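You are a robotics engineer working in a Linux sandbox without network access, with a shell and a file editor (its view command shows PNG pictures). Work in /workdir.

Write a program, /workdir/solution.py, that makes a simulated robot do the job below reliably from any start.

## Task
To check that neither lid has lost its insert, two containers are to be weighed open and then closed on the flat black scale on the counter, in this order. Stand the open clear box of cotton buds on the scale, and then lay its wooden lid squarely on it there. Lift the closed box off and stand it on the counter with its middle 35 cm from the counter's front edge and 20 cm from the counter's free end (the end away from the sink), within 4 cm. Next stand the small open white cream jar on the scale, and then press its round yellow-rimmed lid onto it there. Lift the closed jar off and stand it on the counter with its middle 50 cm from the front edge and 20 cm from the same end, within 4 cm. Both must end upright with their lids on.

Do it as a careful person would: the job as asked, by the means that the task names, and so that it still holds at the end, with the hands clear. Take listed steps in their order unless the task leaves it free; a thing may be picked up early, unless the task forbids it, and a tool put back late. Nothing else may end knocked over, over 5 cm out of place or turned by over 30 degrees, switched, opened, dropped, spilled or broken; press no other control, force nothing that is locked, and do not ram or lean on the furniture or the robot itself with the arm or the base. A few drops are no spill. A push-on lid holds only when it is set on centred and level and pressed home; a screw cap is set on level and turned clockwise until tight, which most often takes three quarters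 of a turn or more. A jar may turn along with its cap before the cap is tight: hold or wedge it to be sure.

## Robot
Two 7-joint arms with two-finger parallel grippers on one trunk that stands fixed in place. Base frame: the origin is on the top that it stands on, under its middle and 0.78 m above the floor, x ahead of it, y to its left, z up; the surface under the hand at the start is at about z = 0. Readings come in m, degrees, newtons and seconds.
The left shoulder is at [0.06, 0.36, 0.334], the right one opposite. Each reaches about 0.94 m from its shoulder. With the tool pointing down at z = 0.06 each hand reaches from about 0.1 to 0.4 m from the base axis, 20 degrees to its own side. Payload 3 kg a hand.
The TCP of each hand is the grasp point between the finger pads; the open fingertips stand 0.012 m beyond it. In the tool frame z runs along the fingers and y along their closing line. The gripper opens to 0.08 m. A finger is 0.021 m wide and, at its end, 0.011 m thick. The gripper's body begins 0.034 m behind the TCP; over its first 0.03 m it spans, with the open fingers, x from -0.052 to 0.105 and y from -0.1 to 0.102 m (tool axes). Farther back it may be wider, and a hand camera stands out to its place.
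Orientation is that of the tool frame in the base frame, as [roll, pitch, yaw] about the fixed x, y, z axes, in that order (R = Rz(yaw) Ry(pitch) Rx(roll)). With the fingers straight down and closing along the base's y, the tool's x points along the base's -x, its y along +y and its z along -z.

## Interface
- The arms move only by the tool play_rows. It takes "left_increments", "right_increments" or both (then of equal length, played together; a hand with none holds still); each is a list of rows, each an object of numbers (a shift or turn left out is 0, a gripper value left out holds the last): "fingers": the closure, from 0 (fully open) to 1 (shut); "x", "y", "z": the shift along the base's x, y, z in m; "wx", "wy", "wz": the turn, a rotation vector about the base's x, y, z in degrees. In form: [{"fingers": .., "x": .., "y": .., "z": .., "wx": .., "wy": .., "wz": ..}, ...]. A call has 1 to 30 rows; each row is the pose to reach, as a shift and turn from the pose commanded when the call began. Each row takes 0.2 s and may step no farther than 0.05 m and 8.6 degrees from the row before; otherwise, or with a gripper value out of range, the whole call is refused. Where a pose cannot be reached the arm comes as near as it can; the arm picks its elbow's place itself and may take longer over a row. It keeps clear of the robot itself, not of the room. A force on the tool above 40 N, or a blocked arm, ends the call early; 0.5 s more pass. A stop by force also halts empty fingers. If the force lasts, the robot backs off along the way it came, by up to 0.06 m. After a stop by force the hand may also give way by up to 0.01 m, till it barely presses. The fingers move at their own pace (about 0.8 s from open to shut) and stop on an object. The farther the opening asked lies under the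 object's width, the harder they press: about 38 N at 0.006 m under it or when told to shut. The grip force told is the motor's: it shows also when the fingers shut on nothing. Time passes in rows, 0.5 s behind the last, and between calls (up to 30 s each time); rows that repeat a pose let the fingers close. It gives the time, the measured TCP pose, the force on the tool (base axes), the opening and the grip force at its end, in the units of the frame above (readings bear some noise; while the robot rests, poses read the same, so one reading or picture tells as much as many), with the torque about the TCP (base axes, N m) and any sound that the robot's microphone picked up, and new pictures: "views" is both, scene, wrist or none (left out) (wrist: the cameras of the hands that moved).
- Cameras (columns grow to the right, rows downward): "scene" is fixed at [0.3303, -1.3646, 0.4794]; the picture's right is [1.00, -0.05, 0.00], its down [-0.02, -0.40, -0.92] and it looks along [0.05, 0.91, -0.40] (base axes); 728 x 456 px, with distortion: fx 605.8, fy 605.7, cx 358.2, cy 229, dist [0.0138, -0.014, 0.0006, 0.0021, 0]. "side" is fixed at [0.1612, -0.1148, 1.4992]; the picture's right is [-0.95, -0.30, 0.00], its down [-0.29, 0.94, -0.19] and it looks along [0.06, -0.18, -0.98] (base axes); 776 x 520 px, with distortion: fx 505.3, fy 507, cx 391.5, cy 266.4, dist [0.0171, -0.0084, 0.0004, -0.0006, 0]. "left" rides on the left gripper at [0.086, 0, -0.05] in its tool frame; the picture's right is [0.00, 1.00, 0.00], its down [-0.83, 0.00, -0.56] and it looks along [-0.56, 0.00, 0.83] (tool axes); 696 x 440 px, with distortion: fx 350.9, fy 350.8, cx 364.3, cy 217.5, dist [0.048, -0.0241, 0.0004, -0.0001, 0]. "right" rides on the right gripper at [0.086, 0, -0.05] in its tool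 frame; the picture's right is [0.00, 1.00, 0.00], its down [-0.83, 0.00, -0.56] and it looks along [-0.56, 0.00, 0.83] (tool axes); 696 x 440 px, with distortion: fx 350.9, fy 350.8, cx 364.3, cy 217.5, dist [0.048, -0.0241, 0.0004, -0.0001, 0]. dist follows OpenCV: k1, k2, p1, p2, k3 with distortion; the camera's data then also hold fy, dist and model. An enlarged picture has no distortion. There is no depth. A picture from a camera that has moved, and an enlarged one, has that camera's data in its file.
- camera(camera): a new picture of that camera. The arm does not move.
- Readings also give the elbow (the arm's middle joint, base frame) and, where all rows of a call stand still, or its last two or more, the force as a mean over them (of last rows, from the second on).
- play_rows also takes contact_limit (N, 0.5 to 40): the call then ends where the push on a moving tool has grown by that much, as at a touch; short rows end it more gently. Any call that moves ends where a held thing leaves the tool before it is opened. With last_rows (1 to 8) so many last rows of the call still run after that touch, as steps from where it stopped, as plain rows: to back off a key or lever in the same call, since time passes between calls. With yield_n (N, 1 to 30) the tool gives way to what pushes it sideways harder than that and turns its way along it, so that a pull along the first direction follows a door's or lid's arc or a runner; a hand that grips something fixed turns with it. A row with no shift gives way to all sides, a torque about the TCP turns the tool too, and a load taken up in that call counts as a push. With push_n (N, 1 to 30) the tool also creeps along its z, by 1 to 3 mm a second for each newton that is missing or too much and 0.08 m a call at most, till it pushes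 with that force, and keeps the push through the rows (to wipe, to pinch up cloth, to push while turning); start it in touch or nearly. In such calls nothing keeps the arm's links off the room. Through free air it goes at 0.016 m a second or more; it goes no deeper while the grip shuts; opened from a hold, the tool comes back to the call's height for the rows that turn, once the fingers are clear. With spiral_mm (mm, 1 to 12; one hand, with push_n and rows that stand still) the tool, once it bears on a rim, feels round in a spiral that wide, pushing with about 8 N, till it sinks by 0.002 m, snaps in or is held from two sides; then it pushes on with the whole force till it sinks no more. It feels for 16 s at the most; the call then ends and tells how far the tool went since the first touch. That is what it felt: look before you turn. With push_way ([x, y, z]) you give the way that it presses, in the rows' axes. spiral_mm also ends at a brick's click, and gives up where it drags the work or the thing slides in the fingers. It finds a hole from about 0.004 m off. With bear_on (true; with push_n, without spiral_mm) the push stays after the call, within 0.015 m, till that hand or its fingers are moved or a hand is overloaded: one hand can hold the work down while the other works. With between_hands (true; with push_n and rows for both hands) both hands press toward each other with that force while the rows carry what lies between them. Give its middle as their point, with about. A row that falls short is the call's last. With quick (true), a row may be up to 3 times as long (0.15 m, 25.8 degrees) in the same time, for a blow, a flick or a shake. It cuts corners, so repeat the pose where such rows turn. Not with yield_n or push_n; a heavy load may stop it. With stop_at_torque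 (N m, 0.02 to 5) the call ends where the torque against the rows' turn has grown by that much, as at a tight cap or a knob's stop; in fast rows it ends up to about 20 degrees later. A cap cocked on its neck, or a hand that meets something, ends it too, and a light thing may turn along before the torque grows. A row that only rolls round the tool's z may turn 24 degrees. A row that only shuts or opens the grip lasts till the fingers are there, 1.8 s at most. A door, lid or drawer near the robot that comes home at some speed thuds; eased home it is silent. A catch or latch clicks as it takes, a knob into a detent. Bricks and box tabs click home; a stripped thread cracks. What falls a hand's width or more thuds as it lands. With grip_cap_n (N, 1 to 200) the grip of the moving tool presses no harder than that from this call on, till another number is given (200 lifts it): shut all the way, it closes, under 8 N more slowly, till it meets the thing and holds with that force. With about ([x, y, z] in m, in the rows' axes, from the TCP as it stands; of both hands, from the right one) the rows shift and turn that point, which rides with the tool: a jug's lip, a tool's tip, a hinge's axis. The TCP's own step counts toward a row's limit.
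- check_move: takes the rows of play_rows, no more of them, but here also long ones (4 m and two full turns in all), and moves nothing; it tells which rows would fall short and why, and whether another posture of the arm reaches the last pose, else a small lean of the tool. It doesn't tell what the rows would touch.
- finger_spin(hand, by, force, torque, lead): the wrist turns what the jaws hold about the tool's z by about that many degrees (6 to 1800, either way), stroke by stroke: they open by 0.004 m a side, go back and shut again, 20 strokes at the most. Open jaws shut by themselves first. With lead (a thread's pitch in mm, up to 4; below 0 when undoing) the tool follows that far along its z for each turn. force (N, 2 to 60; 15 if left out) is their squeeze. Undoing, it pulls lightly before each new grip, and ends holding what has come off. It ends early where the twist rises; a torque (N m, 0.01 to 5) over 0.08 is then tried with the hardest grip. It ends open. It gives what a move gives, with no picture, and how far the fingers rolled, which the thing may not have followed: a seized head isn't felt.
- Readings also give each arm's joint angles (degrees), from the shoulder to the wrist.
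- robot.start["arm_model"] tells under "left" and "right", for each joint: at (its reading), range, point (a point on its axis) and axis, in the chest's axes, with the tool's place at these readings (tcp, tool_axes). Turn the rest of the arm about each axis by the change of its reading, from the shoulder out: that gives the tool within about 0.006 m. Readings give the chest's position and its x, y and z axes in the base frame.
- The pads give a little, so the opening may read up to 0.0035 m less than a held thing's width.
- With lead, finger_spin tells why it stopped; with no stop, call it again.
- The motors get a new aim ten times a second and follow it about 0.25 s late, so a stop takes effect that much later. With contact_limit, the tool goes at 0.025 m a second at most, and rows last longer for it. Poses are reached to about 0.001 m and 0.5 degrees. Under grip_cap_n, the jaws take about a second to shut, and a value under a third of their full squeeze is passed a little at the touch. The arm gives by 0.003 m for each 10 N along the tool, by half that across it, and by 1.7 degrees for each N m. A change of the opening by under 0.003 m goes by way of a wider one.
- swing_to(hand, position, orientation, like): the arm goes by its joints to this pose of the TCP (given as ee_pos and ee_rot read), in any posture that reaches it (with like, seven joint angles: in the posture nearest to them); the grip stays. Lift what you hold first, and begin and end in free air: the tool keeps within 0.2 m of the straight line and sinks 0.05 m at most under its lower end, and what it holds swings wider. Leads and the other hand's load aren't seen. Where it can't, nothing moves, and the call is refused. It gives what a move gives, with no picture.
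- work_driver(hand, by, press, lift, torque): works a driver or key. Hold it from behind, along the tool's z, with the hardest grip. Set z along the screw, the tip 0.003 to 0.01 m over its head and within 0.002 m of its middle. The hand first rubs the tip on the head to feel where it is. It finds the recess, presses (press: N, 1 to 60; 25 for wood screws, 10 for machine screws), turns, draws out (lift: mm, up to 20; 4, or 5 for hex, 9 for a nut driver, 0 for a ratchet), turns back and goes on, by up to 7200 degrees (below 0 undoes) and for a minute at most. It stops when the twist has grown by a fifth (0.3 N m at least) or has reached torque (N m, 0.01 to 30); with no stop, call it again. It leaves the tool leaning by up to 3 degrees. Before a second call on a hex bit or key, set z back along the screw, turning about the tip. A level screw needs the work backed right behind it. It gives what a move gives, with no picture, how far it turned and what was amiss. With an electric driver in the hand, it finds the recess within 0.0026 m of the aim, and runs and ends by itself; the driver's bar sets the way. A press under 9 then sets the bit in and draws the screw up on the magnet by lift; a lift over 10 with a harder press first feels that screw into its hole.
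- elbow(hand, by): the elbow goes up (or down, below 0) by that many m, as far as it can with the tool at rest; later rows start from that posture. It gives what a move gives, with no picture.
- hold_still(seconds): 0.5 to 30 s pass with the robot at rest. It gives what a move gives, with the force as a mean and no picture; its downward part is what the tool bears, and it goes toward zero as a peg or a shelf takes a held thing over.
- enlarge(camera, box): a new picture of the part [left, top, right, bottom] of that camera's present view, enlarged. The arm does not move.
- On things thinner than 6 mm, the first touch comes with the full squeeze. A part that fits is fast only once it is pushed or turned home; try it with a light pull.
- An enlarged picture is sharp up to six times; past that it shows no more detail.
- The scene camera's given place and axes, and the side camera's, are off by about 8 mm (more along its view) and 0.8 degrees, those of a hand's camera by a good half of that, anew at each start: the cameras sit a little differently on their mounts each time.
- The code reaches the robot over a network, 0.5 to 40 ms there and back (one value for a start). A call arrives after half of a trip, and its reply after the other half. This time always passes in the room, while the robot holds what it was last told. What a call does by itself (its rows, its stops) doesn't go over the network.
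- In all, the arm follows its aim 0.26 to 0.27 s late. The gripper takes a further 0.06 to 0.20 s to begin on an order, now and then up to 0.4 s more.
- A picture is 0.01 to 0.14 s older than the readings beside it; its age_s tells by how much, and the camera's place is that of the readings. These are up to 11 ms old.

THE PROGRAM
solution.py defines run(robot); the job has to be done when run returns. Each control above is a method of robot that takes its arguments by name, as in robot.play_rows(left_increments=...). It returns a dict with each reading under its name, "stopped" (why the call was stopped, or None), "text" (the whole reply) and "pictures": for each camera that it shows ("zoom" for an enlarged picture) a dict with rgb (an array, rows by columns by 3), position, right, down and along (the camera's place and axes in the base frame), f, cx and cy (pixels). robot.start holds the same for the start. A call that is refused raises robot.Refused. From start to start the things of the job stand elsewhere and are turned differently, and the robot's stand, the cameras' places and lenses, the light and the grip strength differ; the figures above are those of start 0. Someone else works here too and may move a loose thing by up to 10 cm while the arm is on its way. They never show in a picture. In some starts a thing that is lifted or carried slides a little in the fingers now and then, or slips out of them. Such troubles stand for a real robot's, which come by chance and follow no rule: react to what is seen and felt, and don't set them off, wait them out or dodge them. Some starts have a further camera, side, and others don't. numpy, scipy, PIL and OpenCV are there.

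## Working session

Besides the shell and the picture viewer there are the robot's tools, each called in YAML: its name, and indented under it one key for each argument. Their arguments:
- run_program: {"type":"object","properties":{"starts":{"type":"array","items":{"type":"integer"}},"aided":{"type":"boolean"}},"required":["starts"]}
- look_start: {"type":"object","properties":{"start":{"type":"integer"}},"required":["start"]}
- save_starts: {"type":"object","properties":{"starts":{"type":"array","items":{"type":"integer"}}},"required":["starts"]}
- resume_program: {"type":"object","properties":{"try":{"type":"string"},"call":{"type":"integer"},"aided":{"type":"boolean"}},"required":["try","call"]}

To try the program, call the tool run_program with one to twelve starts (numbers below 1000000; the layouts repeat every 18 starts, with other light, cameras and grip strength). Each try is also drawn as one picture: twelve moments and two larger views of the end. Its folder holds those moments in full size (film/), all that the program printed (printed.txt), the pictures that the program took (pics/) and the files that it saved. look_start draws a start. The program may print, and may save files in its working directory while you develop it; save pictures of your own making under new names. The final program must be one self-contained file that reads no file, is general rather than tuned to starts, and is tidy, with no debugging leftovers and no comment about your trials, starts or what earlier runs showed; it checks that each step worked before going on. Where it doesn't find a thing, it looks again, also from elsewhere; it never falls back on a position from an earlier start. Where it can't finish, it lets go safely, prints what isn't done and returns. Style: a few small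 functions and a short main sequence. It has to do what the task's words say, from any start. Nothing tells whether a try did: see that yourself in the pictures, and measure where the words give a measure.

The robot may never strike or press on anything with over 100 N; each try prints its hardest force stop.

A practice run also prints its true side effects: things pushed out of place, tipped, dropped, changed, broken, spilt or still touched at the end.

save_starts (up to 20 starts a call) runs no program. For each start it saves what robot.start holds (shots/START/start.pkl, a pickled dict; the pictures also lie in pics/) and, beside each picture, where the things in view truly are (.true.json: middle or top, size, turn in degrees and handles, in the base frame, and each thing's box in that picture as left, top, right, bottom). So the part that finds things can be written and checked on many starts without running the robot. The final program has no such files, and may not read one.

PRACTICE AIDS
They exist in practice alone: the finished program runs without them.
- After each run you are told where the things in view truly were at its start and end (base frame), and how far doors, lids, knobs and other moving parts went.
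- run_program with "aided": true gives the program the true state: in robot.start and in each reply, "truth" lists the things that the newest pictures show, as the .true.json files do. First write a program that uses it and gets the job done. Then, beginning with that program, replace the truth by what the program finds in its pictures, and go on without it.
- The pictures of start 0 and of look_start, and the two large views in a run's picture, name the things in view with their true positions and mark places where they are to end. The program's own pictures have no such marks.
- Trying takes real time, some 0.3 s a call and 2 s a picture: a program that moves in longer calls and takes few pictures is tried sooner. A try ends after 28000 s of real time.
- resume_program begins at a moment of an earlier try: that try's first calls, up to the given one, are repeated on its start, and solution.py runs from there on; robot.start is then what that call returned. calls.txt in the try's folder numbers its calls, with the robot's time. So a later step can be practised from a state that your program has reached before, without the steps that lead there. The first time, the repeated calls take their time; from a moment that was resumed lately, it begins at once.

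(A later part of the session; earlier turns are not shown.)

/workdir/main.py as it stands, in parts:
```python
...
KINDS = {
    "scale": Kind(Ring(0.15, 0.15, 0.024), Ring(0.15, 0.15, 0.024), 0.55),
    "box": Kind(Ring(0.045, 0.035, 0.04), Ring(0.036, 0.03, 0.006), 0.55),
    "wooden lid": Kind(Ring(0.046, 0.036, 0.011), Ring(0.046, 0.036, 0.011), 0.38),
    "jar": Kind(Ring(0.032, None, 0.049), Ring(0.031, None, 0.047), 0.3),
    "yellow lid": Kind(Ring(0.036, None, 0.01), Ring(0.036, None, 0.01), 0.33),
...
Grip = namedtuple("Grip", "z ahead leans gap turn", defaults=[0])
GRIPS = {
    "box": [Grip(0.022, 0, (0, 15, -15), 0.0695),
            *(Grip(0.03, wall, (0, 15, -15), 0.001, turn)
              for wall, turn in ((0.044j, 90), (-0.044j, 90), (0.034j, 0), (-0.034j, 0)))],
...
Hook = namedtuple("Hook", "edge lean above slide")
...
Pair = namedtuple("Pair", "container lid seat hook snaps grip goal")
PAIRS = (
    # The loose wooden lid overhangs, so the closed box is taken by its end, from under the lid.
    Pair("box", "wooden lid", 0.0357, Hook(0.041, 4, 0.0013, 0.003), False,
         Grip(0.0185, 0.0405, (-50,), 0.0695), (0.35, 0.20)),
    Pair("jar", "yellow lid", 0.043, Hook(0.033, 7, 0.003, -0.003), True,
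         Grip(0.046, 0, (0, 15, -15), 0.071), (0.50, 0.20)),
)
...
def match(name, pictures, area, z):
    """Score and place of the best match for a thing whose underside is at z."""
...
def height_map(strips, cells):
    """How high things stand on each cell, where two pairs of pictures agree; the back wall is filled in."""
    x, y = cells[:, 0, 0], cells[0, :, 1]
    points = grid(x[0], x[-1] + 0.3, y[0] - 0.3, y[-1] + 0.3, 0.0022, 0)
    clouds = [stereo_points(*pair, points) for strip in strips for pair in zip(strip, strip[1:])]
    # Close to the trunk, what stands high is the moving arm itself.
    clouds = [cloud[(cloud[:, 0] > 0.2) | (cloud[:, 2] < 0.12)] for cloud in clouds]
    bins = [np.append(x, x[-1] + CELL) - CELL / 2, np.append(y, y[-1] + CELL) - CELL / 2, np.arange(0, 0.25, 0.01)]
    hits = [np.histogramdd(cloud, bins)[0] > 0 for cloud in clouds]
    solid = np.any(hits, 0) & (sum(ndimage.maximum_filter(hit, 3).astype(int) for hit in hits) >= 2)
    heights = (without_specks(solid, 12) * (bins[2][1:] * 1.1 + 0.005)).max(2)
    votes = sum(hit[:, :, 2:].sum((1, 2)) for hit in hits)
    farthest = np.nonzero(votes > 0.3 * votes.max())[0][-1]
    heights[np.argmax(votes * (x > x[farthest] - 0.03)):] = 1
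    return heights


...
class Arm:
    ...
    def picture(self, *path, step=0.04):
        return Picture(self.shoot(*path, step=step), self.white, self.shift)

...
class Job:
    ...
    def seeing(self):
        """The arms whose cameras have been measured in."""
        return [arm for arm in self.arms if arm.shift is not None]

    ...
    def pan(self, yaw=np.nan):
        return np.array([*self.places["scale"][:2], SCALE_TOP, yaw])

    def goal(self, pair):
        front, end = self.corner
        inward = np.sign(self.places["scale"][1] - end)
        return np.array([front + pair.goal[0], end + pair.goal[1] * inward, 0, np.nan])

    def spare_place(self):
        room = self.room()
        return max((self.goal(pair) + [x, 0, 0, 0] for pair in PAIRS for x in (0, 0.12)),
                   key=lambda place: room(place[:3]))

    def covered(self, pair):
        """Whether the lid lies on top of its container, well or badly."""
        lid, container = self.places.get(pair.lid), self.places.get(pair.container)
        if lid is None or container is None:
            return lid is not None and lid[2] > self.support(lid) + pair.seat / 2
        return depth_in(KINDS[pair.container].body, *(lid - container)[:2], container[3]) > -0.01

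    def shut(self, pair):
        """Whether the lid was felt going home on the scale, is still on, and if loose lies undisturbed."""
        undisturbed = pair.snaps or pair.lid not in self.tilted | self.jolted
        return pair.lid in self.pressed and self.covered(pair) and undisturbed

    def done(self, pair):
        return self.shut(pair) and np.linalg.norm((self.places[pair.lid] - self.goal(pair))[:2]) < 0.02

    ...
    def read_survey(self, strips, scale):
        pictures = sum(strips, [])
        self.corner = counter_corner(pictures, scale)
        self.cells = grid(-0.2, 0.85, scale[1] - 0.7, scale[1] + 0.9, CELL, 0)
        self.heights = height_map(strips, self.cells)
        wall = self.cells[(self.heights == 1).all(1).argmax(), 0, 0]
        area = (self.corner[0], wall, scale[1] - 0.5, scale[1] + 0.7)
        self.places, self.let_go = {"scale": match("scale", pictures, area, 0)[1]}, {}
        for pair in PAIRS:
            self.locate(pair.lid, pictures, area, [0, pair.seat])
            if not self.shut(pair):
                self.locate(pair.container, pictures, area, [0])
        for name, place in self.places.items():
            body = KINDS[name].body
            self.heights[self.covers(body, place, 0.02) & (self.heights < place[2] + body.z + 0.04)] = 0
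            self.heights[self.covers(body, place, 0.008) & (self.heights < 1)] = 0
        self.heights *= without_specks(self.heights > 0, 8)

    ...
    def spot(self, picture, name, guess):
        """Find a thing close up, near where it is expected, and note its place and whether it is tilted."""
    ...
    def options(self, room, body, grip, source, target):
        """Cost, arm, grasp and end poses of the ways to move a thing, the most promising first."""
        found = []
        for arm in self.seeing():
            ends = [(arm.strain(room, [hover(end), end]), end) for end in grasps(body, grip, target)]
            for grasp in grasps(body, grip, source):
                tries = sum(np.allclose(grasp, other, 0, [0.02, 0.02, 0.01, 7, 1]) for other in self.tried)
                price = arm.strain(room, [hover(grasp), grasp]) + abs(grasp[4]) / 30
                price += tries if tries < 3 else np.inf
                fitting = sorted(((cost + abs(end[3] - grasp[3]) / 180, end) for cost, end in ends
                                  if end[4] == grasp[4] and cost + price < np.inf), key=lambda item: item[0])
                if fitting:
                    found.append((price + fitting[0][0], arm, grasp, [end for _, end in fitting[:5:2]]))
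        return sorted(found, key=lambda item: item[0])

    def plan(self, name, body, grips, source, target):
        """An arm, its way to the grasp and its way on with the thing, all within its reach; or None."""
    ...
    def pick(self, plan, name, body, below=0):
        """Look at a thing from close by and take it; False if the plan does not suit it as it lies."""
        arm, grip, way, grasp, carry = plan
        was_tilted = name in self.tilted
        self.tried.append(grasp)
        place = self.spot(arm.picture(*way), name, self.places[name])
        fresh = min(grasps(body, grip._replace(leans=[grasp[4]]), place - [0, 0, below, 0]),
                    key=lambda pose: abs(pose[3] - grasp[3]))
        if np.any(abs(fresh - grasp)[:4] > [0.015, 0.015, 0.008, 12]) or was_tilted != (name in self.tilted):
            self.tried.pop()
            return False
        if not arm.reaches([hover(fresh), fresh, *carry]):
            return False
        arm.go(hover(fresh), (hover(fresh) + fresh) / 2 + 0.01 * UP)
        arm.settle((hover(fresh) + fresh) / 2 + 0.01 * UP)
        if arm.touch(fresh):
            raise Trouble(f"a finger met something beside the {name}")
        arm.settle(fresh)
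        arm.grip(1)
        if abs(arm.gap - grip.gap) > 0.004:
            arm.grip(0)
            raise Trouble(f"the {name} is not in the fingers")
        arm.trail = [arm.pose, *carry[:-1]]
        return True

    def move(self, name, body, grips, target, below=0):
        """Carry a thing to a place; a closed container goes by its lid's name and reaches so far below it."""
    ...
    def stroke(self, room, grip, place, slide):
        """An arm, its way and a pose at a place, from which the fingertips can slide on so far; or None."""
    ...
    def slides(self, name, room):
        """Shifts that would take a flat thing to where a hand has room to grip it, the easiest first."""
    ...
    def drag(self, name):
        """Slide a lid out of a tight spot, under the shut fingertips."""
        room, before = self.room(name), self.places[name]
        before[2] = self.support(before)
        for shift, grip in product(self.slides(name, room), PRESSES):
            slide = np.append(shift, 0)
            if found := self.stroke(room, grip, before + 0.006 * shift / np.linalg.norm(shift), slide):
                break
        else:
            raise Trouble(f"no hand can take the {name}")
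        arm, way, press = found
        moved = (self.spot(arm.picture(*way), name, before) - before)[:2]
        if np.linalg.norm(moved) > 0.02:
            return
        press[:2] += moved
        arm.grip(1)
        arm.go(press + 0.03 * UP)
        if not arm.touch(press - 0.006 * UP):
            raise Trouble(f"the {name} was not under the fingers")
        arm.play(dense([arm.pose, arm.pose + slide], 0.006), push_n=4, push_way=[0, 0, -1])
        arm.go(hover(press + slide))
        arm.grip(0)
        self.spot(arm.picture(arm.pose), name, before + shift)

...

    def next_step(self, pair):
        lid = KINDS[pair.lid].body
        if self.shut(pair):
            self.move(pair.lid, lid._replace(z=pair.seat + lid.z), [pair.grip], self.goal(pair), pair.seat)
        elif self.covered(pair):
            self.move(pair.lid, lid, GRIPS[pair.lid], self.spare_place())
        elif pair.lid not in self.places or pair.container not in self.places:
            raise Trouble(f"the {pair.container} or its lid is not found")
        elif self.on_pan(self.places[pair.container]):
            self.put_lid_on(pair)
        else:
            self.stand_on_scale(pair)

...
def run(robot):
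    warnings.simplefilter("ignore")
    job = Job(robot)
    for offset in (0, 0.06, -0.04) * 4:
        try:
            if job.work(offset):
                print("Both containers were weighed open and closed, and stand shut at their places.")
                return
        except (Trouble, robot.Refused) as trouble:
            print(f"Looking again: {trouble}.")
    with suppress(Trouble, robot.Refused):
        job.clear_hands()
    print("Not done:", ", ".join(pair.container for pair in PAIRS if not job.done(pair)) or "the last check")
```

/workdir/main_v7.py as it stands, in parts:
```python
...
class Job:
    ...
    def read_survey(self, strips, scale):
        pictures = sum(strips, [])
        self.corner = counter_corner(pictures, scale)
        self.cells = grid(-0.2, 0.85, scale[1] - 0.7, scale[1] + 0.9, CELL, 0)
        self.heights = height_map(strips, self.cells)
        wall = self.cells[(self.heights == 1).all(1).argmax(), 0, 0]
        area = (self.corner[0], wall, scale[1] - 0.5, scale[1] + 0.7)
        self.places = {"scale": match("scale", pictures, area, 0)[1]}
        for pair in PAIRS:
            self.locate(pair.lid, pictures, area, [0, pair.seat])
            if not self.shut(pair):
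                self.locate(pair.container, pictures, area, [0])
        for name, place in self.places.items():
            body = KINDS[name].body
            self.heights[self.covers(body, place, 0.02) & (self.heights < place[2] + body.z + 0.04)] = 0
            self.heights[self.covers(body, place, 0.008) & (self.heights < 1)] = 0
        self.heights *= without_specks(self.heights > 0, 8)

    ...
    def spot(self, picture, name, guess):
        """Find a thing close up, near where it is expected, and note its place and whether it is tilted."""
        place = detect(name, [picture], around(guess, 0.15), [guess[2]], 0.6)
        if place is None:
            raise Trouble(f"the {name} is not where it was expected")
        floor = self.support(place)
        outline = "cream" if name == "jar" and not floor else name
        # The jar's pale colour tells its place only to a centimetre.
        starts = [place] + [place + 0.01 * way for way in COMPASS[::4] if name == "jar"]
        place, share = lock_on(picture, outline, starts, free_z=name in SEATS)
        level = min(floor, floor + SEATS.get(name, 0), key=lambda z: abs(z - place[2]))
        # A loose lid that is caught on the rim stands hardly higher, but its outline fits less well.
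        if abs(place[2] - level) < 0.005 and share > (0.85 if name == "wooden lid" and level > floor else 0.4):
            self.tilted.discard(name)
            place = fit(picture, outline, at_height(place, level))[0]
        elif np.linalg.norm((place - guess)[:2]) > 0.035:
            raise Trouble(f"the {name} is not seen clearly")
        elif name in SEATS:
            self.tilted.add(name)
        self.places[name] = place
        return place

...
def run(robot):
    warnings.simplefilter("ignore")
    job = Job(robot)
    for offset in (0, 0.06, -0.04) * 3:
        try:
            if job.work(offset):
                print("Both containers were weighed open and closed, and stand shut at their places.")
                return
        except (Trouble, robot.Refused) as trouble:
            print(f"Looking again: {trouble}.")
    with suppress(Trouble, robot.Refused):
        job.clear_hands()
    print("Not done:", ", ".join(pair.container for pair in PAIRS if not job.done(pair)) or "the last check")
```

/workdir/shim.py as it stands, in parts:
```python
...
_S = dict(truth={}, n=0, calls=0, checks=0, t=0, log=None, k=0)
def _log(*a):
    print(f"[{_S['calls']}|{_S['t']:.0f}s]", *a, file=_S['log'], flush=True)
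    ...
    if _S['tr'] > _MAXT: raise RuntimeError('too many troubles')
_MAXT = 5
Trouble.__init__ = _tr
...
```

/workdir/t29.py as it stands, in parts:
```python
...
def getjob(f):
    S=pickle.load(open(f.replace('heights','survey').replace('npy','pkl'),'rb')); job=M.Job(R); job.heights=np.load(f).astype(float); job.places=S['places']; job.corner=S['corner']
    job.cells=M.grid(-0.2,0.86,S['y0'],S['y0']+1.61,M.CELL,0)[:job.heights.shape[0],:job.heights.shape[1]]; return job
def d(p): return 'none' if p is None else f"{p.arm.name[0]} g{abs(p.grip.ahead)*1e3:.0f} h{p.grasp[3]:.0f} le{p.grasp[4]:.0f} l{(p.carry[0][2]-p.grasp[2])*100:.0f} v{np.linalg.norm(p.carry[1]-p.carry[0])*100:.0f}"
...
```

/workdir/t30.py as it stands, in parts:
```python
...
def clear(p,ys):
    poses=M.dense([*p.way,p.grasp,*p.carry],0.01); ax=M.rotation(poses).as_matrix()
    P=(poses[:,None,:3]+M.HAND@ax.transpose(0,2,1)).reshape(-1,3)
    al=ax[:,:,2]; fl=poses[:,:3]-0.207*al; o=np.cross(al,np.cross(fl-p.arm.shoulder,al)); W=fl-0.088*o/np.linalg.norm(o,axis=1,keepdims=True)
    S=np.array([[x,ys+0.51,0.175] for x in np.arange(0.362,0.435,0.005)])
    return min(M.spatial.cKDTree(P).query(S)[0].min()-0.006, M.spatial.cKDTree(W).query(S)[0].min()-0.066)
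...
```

View /workdir/runs/038_start201/film.png

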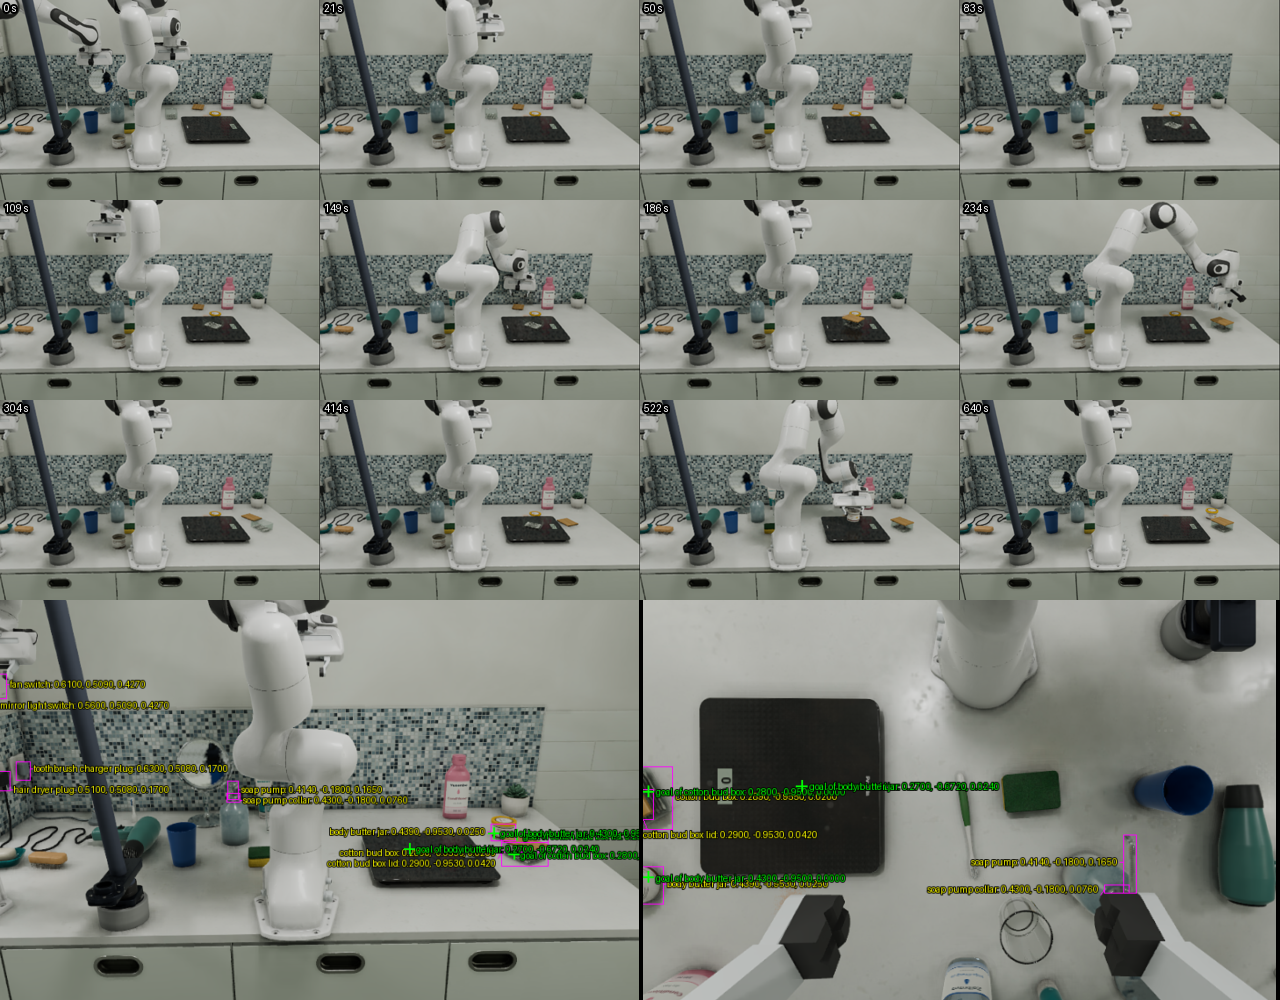

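```bash
cd /workdir && grep -ho 'wall [0-9.]*' runs/0{17,18,27,35,38}*/log.txt | sort | uniq -c; cp main_v7.py main.py && python - <<'E'
s=open('main.py').read()
def rep(a,b):
    global s
    assert s.count(a)==1,a
    s=s.replace(a,b)
rep("""        self.places = {"scale": match("scale", pictures, area, 0)[1]}
""","""        self.places, self.let_go = {"scale": match("scale", pictures, area, 0)[1]}, {}
""")
rep("share > (0.85 if","share > (0.95 if")
rep("(0, 0.06, -0.04) * 3","(0, 0.06, -0.04) * 4")
rep('''GRIPS = {
    "box": [Grip(0.022, 0, (0, 15, -15), 0.0695),
''','''# The loose wooden lid overhangs, so the closed box is taken by its end, from under the lid.
END_GRIP = Grip(0.0185, 0.0405, (-50,), 0.0695)
GRIPS = {
    "box": [Grip(0.022, 0, (0, 15, -15), 0.0695), END_GRIP,
''')
rep('''    # The loose wooden lid overhangs, so the closed box is taken by its end, from under the lid.
    Pair("box", "wooden lid", 0.0357, Hook(0.041, 4, 0.0013, 0.003), False,
         Grip(0.0185, 0.0405, (-50,), 0.0695), (0.35, 0.20)),
''','''    Pair("box", "wooden lid", 0.0357, Hook(0.041, 4, 0.0013, 0.003), False, END_GRIP, (0.35, 0.20)),
''')
rep('''            self.move(pair.lid, lid, GRIPS[pair.lid], self.spare_place())
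''','''            grip = GRIPS[pair.lid][0]
            self.move(pair.lid, lid, [grip._replace(z=grip.z + 0.001, leans=(0, -25))], self.spare_place())
''')
rep('''        moved = (self.spot(arm.picture(*way), name, before) - before)[:2]
        if np.linalg.norm(moved) > 0.02:
''','''        was_tilted = name in self.tilted
        moved = (self.spot(arm.picture(*way), name, before) - before)[:2]
        if np.linalg.norm(moved) > 0.02 or was_tilted != (name in self.tilted):
''')
open('main.py','w').write(s)
E
cat > t33.py <<'E'
from t29 import *
def one(f):
    n=int(f.split('start')[1].split('/')[0])%18; out=[]
    job=getjob(f)
    if len(job.places)<5: return f'{n} {f} incomplete'
    for a in job.arms: a.shift=np.zeros(3)
    w=(job.heights==1).all(1).argmax(); H=job.heights.copy(); P=dict(job.places); pair=M.PAIRS[0]
    for k in (0,1,2):
        job.heights=H.copy(); job.heights[w-k:]=1; job.places=dict(P)
        body=M.KINDS['box'].body; room=job.room('box')
        def later(yaw):
            w=job.options(room,body,pair.grip,job.pan(yaw),job.goal(pair)); return w[0][0] if w else np.inf
        tgt=job.pan(min(range(-90,90,15),key=later)); pb=job.plan('box',body,M.GRIPS['box'],job.places['box'],tgt); job.places['box']=tgt
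        l='wooden lid'; p=job.plan(l,M.KINDS[l].body,M.GRIPS[l],job.places[l],tgt+[0,0,pair.seat+.01,0])
        if p: r='pick'
        else:
            room=job.room(l); r='STUCK'
            for shift,grip in M.product(job.slides(l,room),M.PRESSES):
                if s:=job.stroke(room,grip,job.places[l]+0.006*shift/np.linalg.norm(shift),np.append(shift,0)): r=f'drag{np.linalg.norm(shift)*100:.0f}/{s[2][4]:.0f}'; break
        out.append(f'{r:10}')
    s=f'{n} {f[5:-13]} wall {job.cells[w,0,0]:.3f} lid {P[l][0]:.3f} box g{abs(pb.grip.ahead)*1e3:.0f} '+' '.join(out)
    # redo at the goal
    del job.places['box']; job.places[l]=tgt+[0,0,pair.seat,0]; lb=M.KINDS[l].body
    p=job.plan(l,lb._replace(z=pair.seat+lb.z),[pair.grip],tgt,job.goal(pair))
    if p is None: return s+' NO CARRY'
    g=job.goal(pair); g[3]=p.carry[-1][3]; job.places[l]=g+[0,0,pair.seat,0]; grip=M.GRIPS[l][0]; sp=job.spare_place()
    p=job.plan(l,lb,[grip._replace(z=grip.z+0.001,leans=(0,-25))],job.places[l],sp); s+=' | off '+d(p)
    if p is None: return s
    sp[3]=p.carry[-1][3]; job.places[l]=sp; job.places['box']=g
    p=job.plan('box',body,M.GRIPS['box'],g,tgt); job.places['box']=tgt
    return s+f' x{sp[0]:.2f} | box {d(p)} | on '+d(job.plan(l,lb,M.GRIPS[l],sp,tgt+[0,0,pair.seat+.01,0]))
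if __name__=='__main__':
    A=sorted([f for r in ('027','035','038') for f in glob.glob(f'runs/{r}*/heights1.npy')],key=lambda f:int(f.split('start')[1].split('/')[0])%18)
    for l in Pool(2).imap(one,A): print(l,flush=True)
E
time python t33.py
```

```text
      2 wall 0.7
    132 wall 0.705
     51 wall 0.71
0 027_start126 wall 0.705 lid 0.622 box g0 drag10/15  drag8/15   drag10/15  | off r g0 h45 le0 l2 v0 x0.43 | box r g0 h45 le0 l4 v0 | on r g0 h45 le0 l4 v0
0 035_start162 wall 0.705 lid 0.623 box g0 drag10/0   drag10/0   drag10/0   | off r g0 h45 le0 l2 v0 x0.44 | box r g0 h45 le0 l4 v0 | on r g0 h30 le0 l4 v0
0 038_start180 wall 0.710 lid 0.627 box g0 drag10/0   drag10/0   drag10/0   | off r g0 h45 le0 l2 v0 x0.44 | box r g0 h45 le0 l4 v0 | on r g0 h30 le0 l4 v0
1 027_start127 wall 0.705 lid 0.496 box g0 pick       pick       pick       | off l g0 h-45 le0 l2 v0 x0.43 | box l g0 h-45 le0 l4 v0 | on l g0 h-15 le0 l4 v0
1 035_start163 wall 0.705 lid 0.499 box g0 pick       pick       pick       | off l g0 h-45 le0 l2 v0 x0.44 | box l g0 h-45 le0 l4 v0 | on r g0 h0 le0 l4 v0
2 027_start128 wall 0.705 lid 0.641 box g0 drag10/15  drag10/15  drag10/15  | off l g0 h-255 le-25 l2 v0 x0.44 | box l g0 h-75 le0 l4 v0 | on r g0 h-30 le0 l4 v0
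3 027_start129 wall 0.710 lid 0.631 box g0 drag4/15   drag4/15   drag4/15   | off r g0 h30 le0 l2 v0 x0.44 | box r g0 h30 le0 l4 v0 | on r g0 h30 le0 l4 v0
3 035_start183 wall 0.705 lid 0.630 box g0 pick       pick       drag4/15   | off r g0 h30 le0 l2 v0 x0.43 | box r g0 h30 le0 l4 v0 | on r g0 h30 le0 l4 v0
3 035_start165 wall 0.705 lid 0.625 box g0 pick       pick       pick       | off r g0 h30 le0 l2 v0 x0.43 | box r g0 h30 le0 l4 v0 | on r g0 h30 le0 l4 v0
3 038_start201 wall 0.710 lid 0.633 box g0 pick       pick       drag4/15   | off r g0 h30 le0 l2 v0 x0.44 | box r g0 h30 le0 l4 v0 | on r g0 h30 le0 l4 v0
4 027_start130 wall 0.710 lid 0.600 box g0 pick       pick       pick       | off l g0 h-45 le0 l2 v0 x0.44 | box l g0 h-45 le0 l4 v0 | on r g0 h-15 le0 l4 v0
5 027_start131 wall 0.705 lid 0.534 box g0 pick       pick       pick       | off l g0 h-75 le0 l2 v0 x0.43 | box l g0 h-75 le0 l4 v0 | on r g0 h-15 le0 l4 v0
6 027_start132 wall 0.710 lid 0.485 box g0 pick       pick       pick       | off r g0 h45 le0 l2 v0 x0.44 | box r g0 h45 le0 l4 v0 | on r g0 h30 le0 l4 v0
6 035_start150 wall 0.710 lid 0.485 box g0 pick       pick       pick       | off r g0 h45 le0 l2 v0 x0.44 | box r g0 h45 le0 l4 v0 | on r g0 h30 le0 l4 v0
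7 027_start133 wall 0.705 lid 0.596 box g0 drag4/15   drag4/15   drag4/15   | off l g0 h-30 le0 l2 v0 x0.43 | box l g0 h-210 le0 l4 v0 | on r g0 h-15 le0 l4 v0
7 035_start151 wall 0.705 lid 0.597 box g0 drag4/15   drag4/15   drag6/15   | off l g0 h-45 le0 l2 v0 x0.44 | box l g0 h-45 le0 l4 v0 | on r g0 h0 le0 l4 v0
8 027_start134 wall 0.705 lid 0.620 box g0 drag6/15   drag6/15   drag6/15   | off r g0 h-30 le-25 l2 v0 x0.43 | box l g0 h-30 le0 l4 v0 | on r g0 h75 le0 l4 v0
8 038_start152 wall 0.710 lid 0.619 box g0 drag6/15   drag6/15   drag6/15   | off r g0 h-30 le-25 l2 v0 x0.43 | box l g0 h-30 le0 l4 v0 | on r g0 h75 le0 l4 v0
9 027_start135 wall 0.705 lid 0.616 box g0 drag6/15   drag6/15   drag6/15   | off l g0 h-240 le-25 l2 v0 x0.43 | box l g0 h-60 le0 l4 v0 | on r g0 h150 le0 l4 v0
9 038_start153 wall 0.705 lid 0.613 box g0 drag6/15   drag6/15   drag6/15   | off r g0 h-30 le-25 l2 v0 x0.43 | box l g0 h-30 le0 l4 v0 | on r g0 h75 le0 l4 v0
10 027_start136 wall 0.710 lid 0.619 box g0 pick       pick       pick       | off l g0 h-240 le-25 l2 v0 x0.44 | box l g0 h-60 le0 l4 v0 | on r g0 h150 le0 l4 v0
10 038_start154 wall 0.705 lid 0.616 box g0 pick       pick       pick       | off r g0 h-30 le-25 l2 v0 x0.44 | box l g0 h-30 le0 l4 v0 | on r g0 h75 le0 l4 v0
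11 035_start155 wall 0.705 lid 0.490 box g0 pick       pick       pick       | off l g0 h-240 le-25 l2 v0 x0.44 | box l g0 h-60 le0 l4 v0 | on r g0 h150 le0 l4 v0
12 035_start156 wall 0.705 lid 0.555 box g0 pick       pick       pick       | off l g0 h-45 le0 l2 v0 x0.44 | box l g0 h-45 le0 l4 v0 | on r g0 h0 le0 l4 v0
13 035_start157 wall 0.705 lid 0.486 box g0 pick       pick       pick       | off l g0 h-30 le0 l2 v0 x0.43 | box l g0 h-210 le0 l4 v0 | on r g0 h-15 le0 l4 v0
14 035_start158 wall 0.705 lid 0.603 box g0 pick       pick       pick       | off r g0 h-30 le-25 l2 v0 x0.43 | box l g0 h-30 le0 l4 v0 | on r g0 h75 le0 l4 v0
15 038_start159 wall 0.705 lid 0.499 box g0 pick       pick       pick       | off l g0 h-30 le0 l2 v0 x0.44 | box l g0 h-30 le0 l4 v0 | on l g0 h-15 le0 l4 v0
17 027_start125 wall 0.710 lid 0.611 box g0 pick       pick       pick       | off r g0 h-30 le-25 l2 v0 x0.44 | box l g0 h-30 le0 l4 v0 | on r g0 h75 le0 l4 v0
17 035_start161 wall 0.705 lid 0.607 box g0 pick       pick       pick       | off r g0 h-30 le-25 l2 v0 x0.43 | box l g0 h-30 le0 l4 v0 | on r g0 h75 le0 l4 v0
17 035_start179 wall 0.710 lid 0.610 box g0 pick       pick       pick       | off l g0 h-210 le-25 l2 v0 x0.44 | box l g0 h-30 le0 l4 v0 | on r g0 h150 le0 l4 v0
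real	1m25.676s
user	2m39.252s
sys	0m5.335s
```

```bash
cd /workdir && python - <<'E'
s=open('main.py').read()
def rep(a,b):
    global s
    assert s.count(a)==1,a
    s=s.replace(a,b)
rep("""    heights[np.argmax(votes * (x > x[farthest] - 0.03)):] = 1
""","""    wall = x[np.argmax(votes * (x > x[farthest] - 0.03))]
    heights[x > wall - 0.012] = 1
""")
rep("""        for arm in self.seeing():
            ends = [(arm.strain""","""        for arm in self.seeing():
            # An arm doesn't reach in under the other one's waiting hand.
            if np.linalg.norm(source[:2] - arm.home[:2] * [1, -1]) < 0.16:
                continue
            ends = [(arm.strain""")
open('main.py','w').write(s)
E
sed -i 's/for k in (0,1,2):/for k in (2,):/' t33.py; python t33.py | cut -c1-200
```

```text
0 027_start126 wall 0.705 lid 0.622 box g0 drag10/15  | off r g0 h45 le0 l2 v0 x0.43 | box r g0 h45 le0 l4 v0 | on r g0 h45 le0 l4 v0
0 035_start162 wall 0.705 lid 0.623 box g0 drag10/0   | off r g0 h45 le0 l2 v0 x0.44 | box r g0 h45 le0 l4 v0 | on r g0 h30 le0 l4 v0
0 038_start180 wall 0.710 lid 0.627 box g0 drag10/0   | off r g0 h45 le0 l2 v0 x0.44 | box r g0 h45 le0 l4 v0 | on r g0 h30 le0 l4 v0
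1 027_start127 wall 0.705 lid 0.496 box g0 pick       | off none
1 035_start163 wall 0.705 lid 0.499 box g0 pick       | off none
2 027_start128 wall 0.705 lid 0.641 box g0 drag10/15  | off none
3 027_start129 wall 0.710 lid 0.631 box g0 drag4/15   | off r g0 h30 le0 l2 v0 x0.44 | box r g0 h30 le0 l4 v0 | on r g0 h30 le0 l4 v0
3 035_start183 wall 0.705 lid 0.630 box g0 drag4/15   | off r g0 h30 le0 l2 v0 x0.43 | box r g0 h30 le0 l4 v0 | on r g0 h30 le0 l4 v0
3 035_start165 wall 0.705 lid 0.625 box g0 pick       | off r g0 h30 le0 l2 v0 x0.43 | box r g0 h30 le0 l4 v0 | on r g0 h30 le0 l4 v0
3 038_start201 wall 0.710 lid 0.633 box g0 drag4/15   | off r g0 h30 le0 l2 v0 x0.44 | box r g0 h30 le0 l4 v0 | on r g0 h30 le0 l4 v0
4 027_start130 wall 0.710 lid 0.600 box g0 pick       | off none
5 027_start131 wall 0.705 lid 0.534 box g0 pick       | off none
6 027_start132 wall 0.710 lid 0.485 box g0 pick       | off r g0 h45 le0 l2 v0 x0.44 | box r g0 h45 le0 l4 v0 | on r g0 h30 le0 l4 v0
6 035_start150 wall 0.710 lid 0.485 box g0 pick       | off r g0 h45 le0 l2 v0 x0.44 | box r g0 h45 le0 l4 v0 | on r g0 h30 le0 l4 v0
7 027_start133 wall 0.705 lid 0.596 box g0 drag4/15   | off r g0 h-30 le-25 l2 v0 x0.43 | box r g44 h60 le-15 l4 v0 | on r g0 h150 le0 l4 v0
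7 035_start151 wall 0.705 lid 0.597 box g0 drag6/15   | off none
8 027_start134 wall 0.705 lid 0.620 box g0 drag6/15   | off r g0 h-30 le-25 l2 v0 x0.43 | box none | on r g0 h75 le0 l4 v0
8 038_start152 wall 0.710 lid 0.619 box g0 drag6/15   | off r g0 h-30 le-25 l2 v0 x0.43 | box none | on r g0 h75 le0 l4 v0
9 027_start135 wall 0.705 lid 0.616 box g0 drag6/15   | off none
9 038_start153 wall 0.705 lid 0.613 box g0 drag6/15   | off r g0 h-30 le-25 l2 v0 x0.43 | box none | on r g0 h75 le0 l4 v0
10 027_start136 wall 0.710 lid 0.619 box g0 pick       | off none
10 038_start154 wall 0.705 lid 0.616 box g0 pick       | off r g0 h-30 le-25 l2 v0 x0.44 | box none | on r g0 h75 le0 l4 v0
11 035_start155 wall 0.705 lid 0.490 box g0 pick       | off none
12 035_start156 wall 0.705 lid 0.555 box g0 pick       | off none
13 035_start157 wall 0.705 lid 0.486 box g0 pick       | off r g0 h-30 le-25 l2 v0 x0.43 | box r g44 h60 le-15 l4 v0 | on r g0 h150 le0 l4 v0
14 035_start158 wall 0.705 lid 0.603 box g0 pick       | off r g0 h-30 le-25 l2 v0 x0.43 | box none | on r g0 h75 le0 l4 v0
15 038_start159 wall 0.705 lid 0.499 box g0 pick       | off r g0 h-30 le-25 l2 v0 x0.44 | box r g44 h60 le-15 l4 v0 | on r g0 h150 le0 l4 v0
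17 027_start125 wall 0.710 lid 0.611 box g0 pick       | off r g0 h-30 le-25 l2 v0 x0.44 | box none | on r g0 h75 le0 l4 v0
17 035_start161 wall 0.705 lid 0.607 box g0 pick       | off r g0 h-30 le-25 l2 v0 x0.43 | box none | on r g0 h75 le0 l4 v0
17 035_start179 wall 0.710 lid 0.610 box g0 pick       | off r g0 h-30 le-25 l2 v0 x0.44 | box r g44 h60 le-15 l4 v0 | on r g0 h75 le0 l4 v0
```

```bash
cd /workdir && cp main_v7.py main.py && python - <<'E'
s=open('main.py').read()
def rep(a,b):
    global s
    assert s.count(a)==1,a
    s=s.replace(a,b)
rep("""        self.places = {"scale": match("scale", pictures, area, 0)[1]}
""","""        self.places, self.let_go = {"scale": match("scale", pictures, area, 0)[1]}, {}
""")
rep("share > (0.85 if","share > (0.95 if")
rep("(0, 0.06, -0.04) * 3","(0, 0.06, -0.04) * 4")
rep('''        moved = (self.spot(arm.picture(*way), name, before) - before)[:2]
        if np.linalg.norm(moved) > 0.02:
''','''        was_tilted = name in self.tilted
        moved = (self.spot(arm.picture(*way), name, before) - before)[:2]
        if np.linalg.norm(moved) > 0.02 or was_tilted != (name in self.tilted):
''')
rep("""    heights[np.argmax(votes * (x > x[farthest] - 0.03)):] = 1
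""","""    wall = x[np.argmax(votes * (x > x[farthest] - 0.03))]
    heights[x > wall - 0.012] = 1
""")
rep('''    def next_step(self, pair):
        lid = KINDS[pair.lid].body
        if self.shut(pair):
            self.move(pair.lid, lid._replace(z=pair.seat + lid.z), [pair.grip], self.goal(pair), pair.seat)
        elif self.covered(pair):
            self.move(pair.lid, lid, GRIPS[pair.lid], self.spare_place())
''','''    def move_closed(self, pair, target):
        lid = KINDS[pair.lid].body
        self.move(pair.lid, lid._replace(z=pair.seat + lid.z), [pair.grip], target, pair.seat)

    def reopen(self, pair):
        """Take off a lid that lies badly; if it was only jolted, the closed thing first goes back on the scale."""
        if pair.lid in self.pressed and self.places[pair.lid][2] < pair.seat + 0.004:
            return self.move_closed(pair, self.pan())
        self.pressed.discard(pair.lid)
        grip = GRIPS[pair.lid][0]
        self.move(pair.lid, KINDS[pair.lid].body, [grip, grip._replace(z=grip.z + 0.001, leans=(-25,))],
                  self.spare_place())

    def next_step(self, pair):
        if self.shut(pair):
            self.move_closed(pair, self.goal(pair))
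        elif self.covered(pair):
            self.reopen(pair)
''')
open('main.py','w').write(s)
E
awk 'length>115' main.py; grep survey runs/038_start152/log.txt | cut -c1-230 | head -4; sed -n '/    def pick/,/    def stroke/p' main.py
```

```text
[30|55s] survey [-0.067 -0.549] wall 0.71 {'sca': [0.277, -0.092, 0.0, 0.0], 'woo': [0.619, -0.028, 0.0, 48.0], 'box': [0.479, 0.106, 0.0, 0.0], 'yel': [0.511, -0.162, 0.0, 0.0], 'jar': [0.081, 0.22, 0.0, 0.0]} [[0.1, -0.7, 0.3], 
[132|266s] survey [-0.068 -0.55 ] wall 0.705 {'sca': [0.276, -0.092, 0.0, 0.0], 'woo': [0.282, -0.35, 0.036, -30.0], 'yel': [0.51, -0.16, 0.0, 0.0], 'jar': [0.082, 0.222, 0.0, 0.0]} [[0.1, -0.7, 0.3], [5.6, 3.7, -1.0]]
[152|327s] survey [-0.066 -0.55 ] wall 0.705 {'sca': [0.274, -0.092, 0.0, 0.0], 'woo': [0.282, -0.35, 0.036, -30.0], 'yel': [0.51, -0.162, 0.0, 0.0], 'jar': [0.082, 0.22, 0.0, 0.0]} [[0.1, -0.7, 0.3], [5.6, 3.7, -1.0]]
[174|392s] survey [-0.068 -0.55 ] wall 0.705 {'sca': [0.276, -0.092, 0.0, 0.0], 'woo': [0.282, -0.35, 0.036, -30.0], 'yel': [0.51, -0.162, 0.0, 0.0], 'jar': [0.082, 0.22, 0.0, 0.0]} [[0.1, -0.7, 0.3], [5.6, 3.7, -1.0]]
    def pick(self, plan, name, body, below=0):
        """Look at a thing from close by and take it; False if the plan does not suit it as it lies."""
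        arm, grip, way, grasp, carry = plan
        was_tilted = name in self.tilted
        self.tried.append(grasp)
        place = self.spot(arm.picture(*way), name, self.places[name])
        fresh = min(grasps(body, grip._replace(leans=[grasp[4]]), place - [0, 0, below, 0]),
                    key=lambda pose: abs(pose[3] - grasp[3]))
        if np.any(abs(fresh - grasp)[:4] > [0.015, 0.015, 0.008, 12]) or was_tilted != (name in self.tilted):
            self.tried.pop()
            return False
        if not arm.reaches([hover(fresh), fresh, *carry]):
            return False
        arm.go(hover(fresh), (hover(fresh) + fresh) / 2 + 0.01 * UP)
        arm.settle((hover(fresh) + fresh) / 2 + 0.01 * UP)
        if arm.touch(fresh):
            raise Trouble(f"a finger met something beside the {name}")
        arm.settle(fresh)
        arm.grip(1)
        if abs(arm.gap - grip.gap) > 0.004:
            arm.grip(0)
            raise Trouble(f"the {name} is not in the fingers")
        arm.trail = [arm.pose, *carry[:-1]]
        return True

    def move(self, name, body, grips, target, below=0):
        """Carry a thing to a place; a closed container goes by its lid's name and reaches so far below it."""
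        plan = self.plan(name, body, grips, self.places[name] - [0, 0, below, 0], target)
        if plan is None:
            raise Trouble(f"no hand has a free way to move the {name}")
        if self.pick(plan, name, body, below):
            arm = plan.arm
            arm.go(*plan.carry[:-1], step=0.03)
            if not arm.touch(plan.carry[-1] - 0.008 * UP):
                self.pressed.discard(name)
                raise Trouble(f"the {name} did not meet its stand")
            arm.grip(0)
            self.let_go[name] = arm.pose
            self.spot(arm.picture(hover(arm.pose)), name, target + [0, 0, below, 0])

    def stroke(self, room, grip, place, slide):
```

```bash
cd /workdir && python - <<'E'
s=open('main.py').read()
a="""            self.let_go[name] = arm.pose
"""
assert s.count(a)==1
s=s.replace(a,a+"            self.tried.clear()\n")
open('main.py','w').write(s)
E
cat > force.py <<'E'
_sp = Job.spot
def _s(s, picture, name, guess):
    p = _sp(s, picture, name, guess)
    if name == 'wooden lid':
        if not _S.get('forced') and s.done(PAIRS[0]): _S['forced'] = 1; _log('FORCED')
        if _S.get('forced') == 1:
            if p[2] > 0.02: s.tilted.add(name)
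            else: _S['forced'] = 2
    return p
Job.spot = _s
E
cat main.py shim.py force.py | sed 's/^_MAXT = 5/_MAXT = 7/' > solution.py; cp main.py main_v8.py
```

```text
(no output)
```

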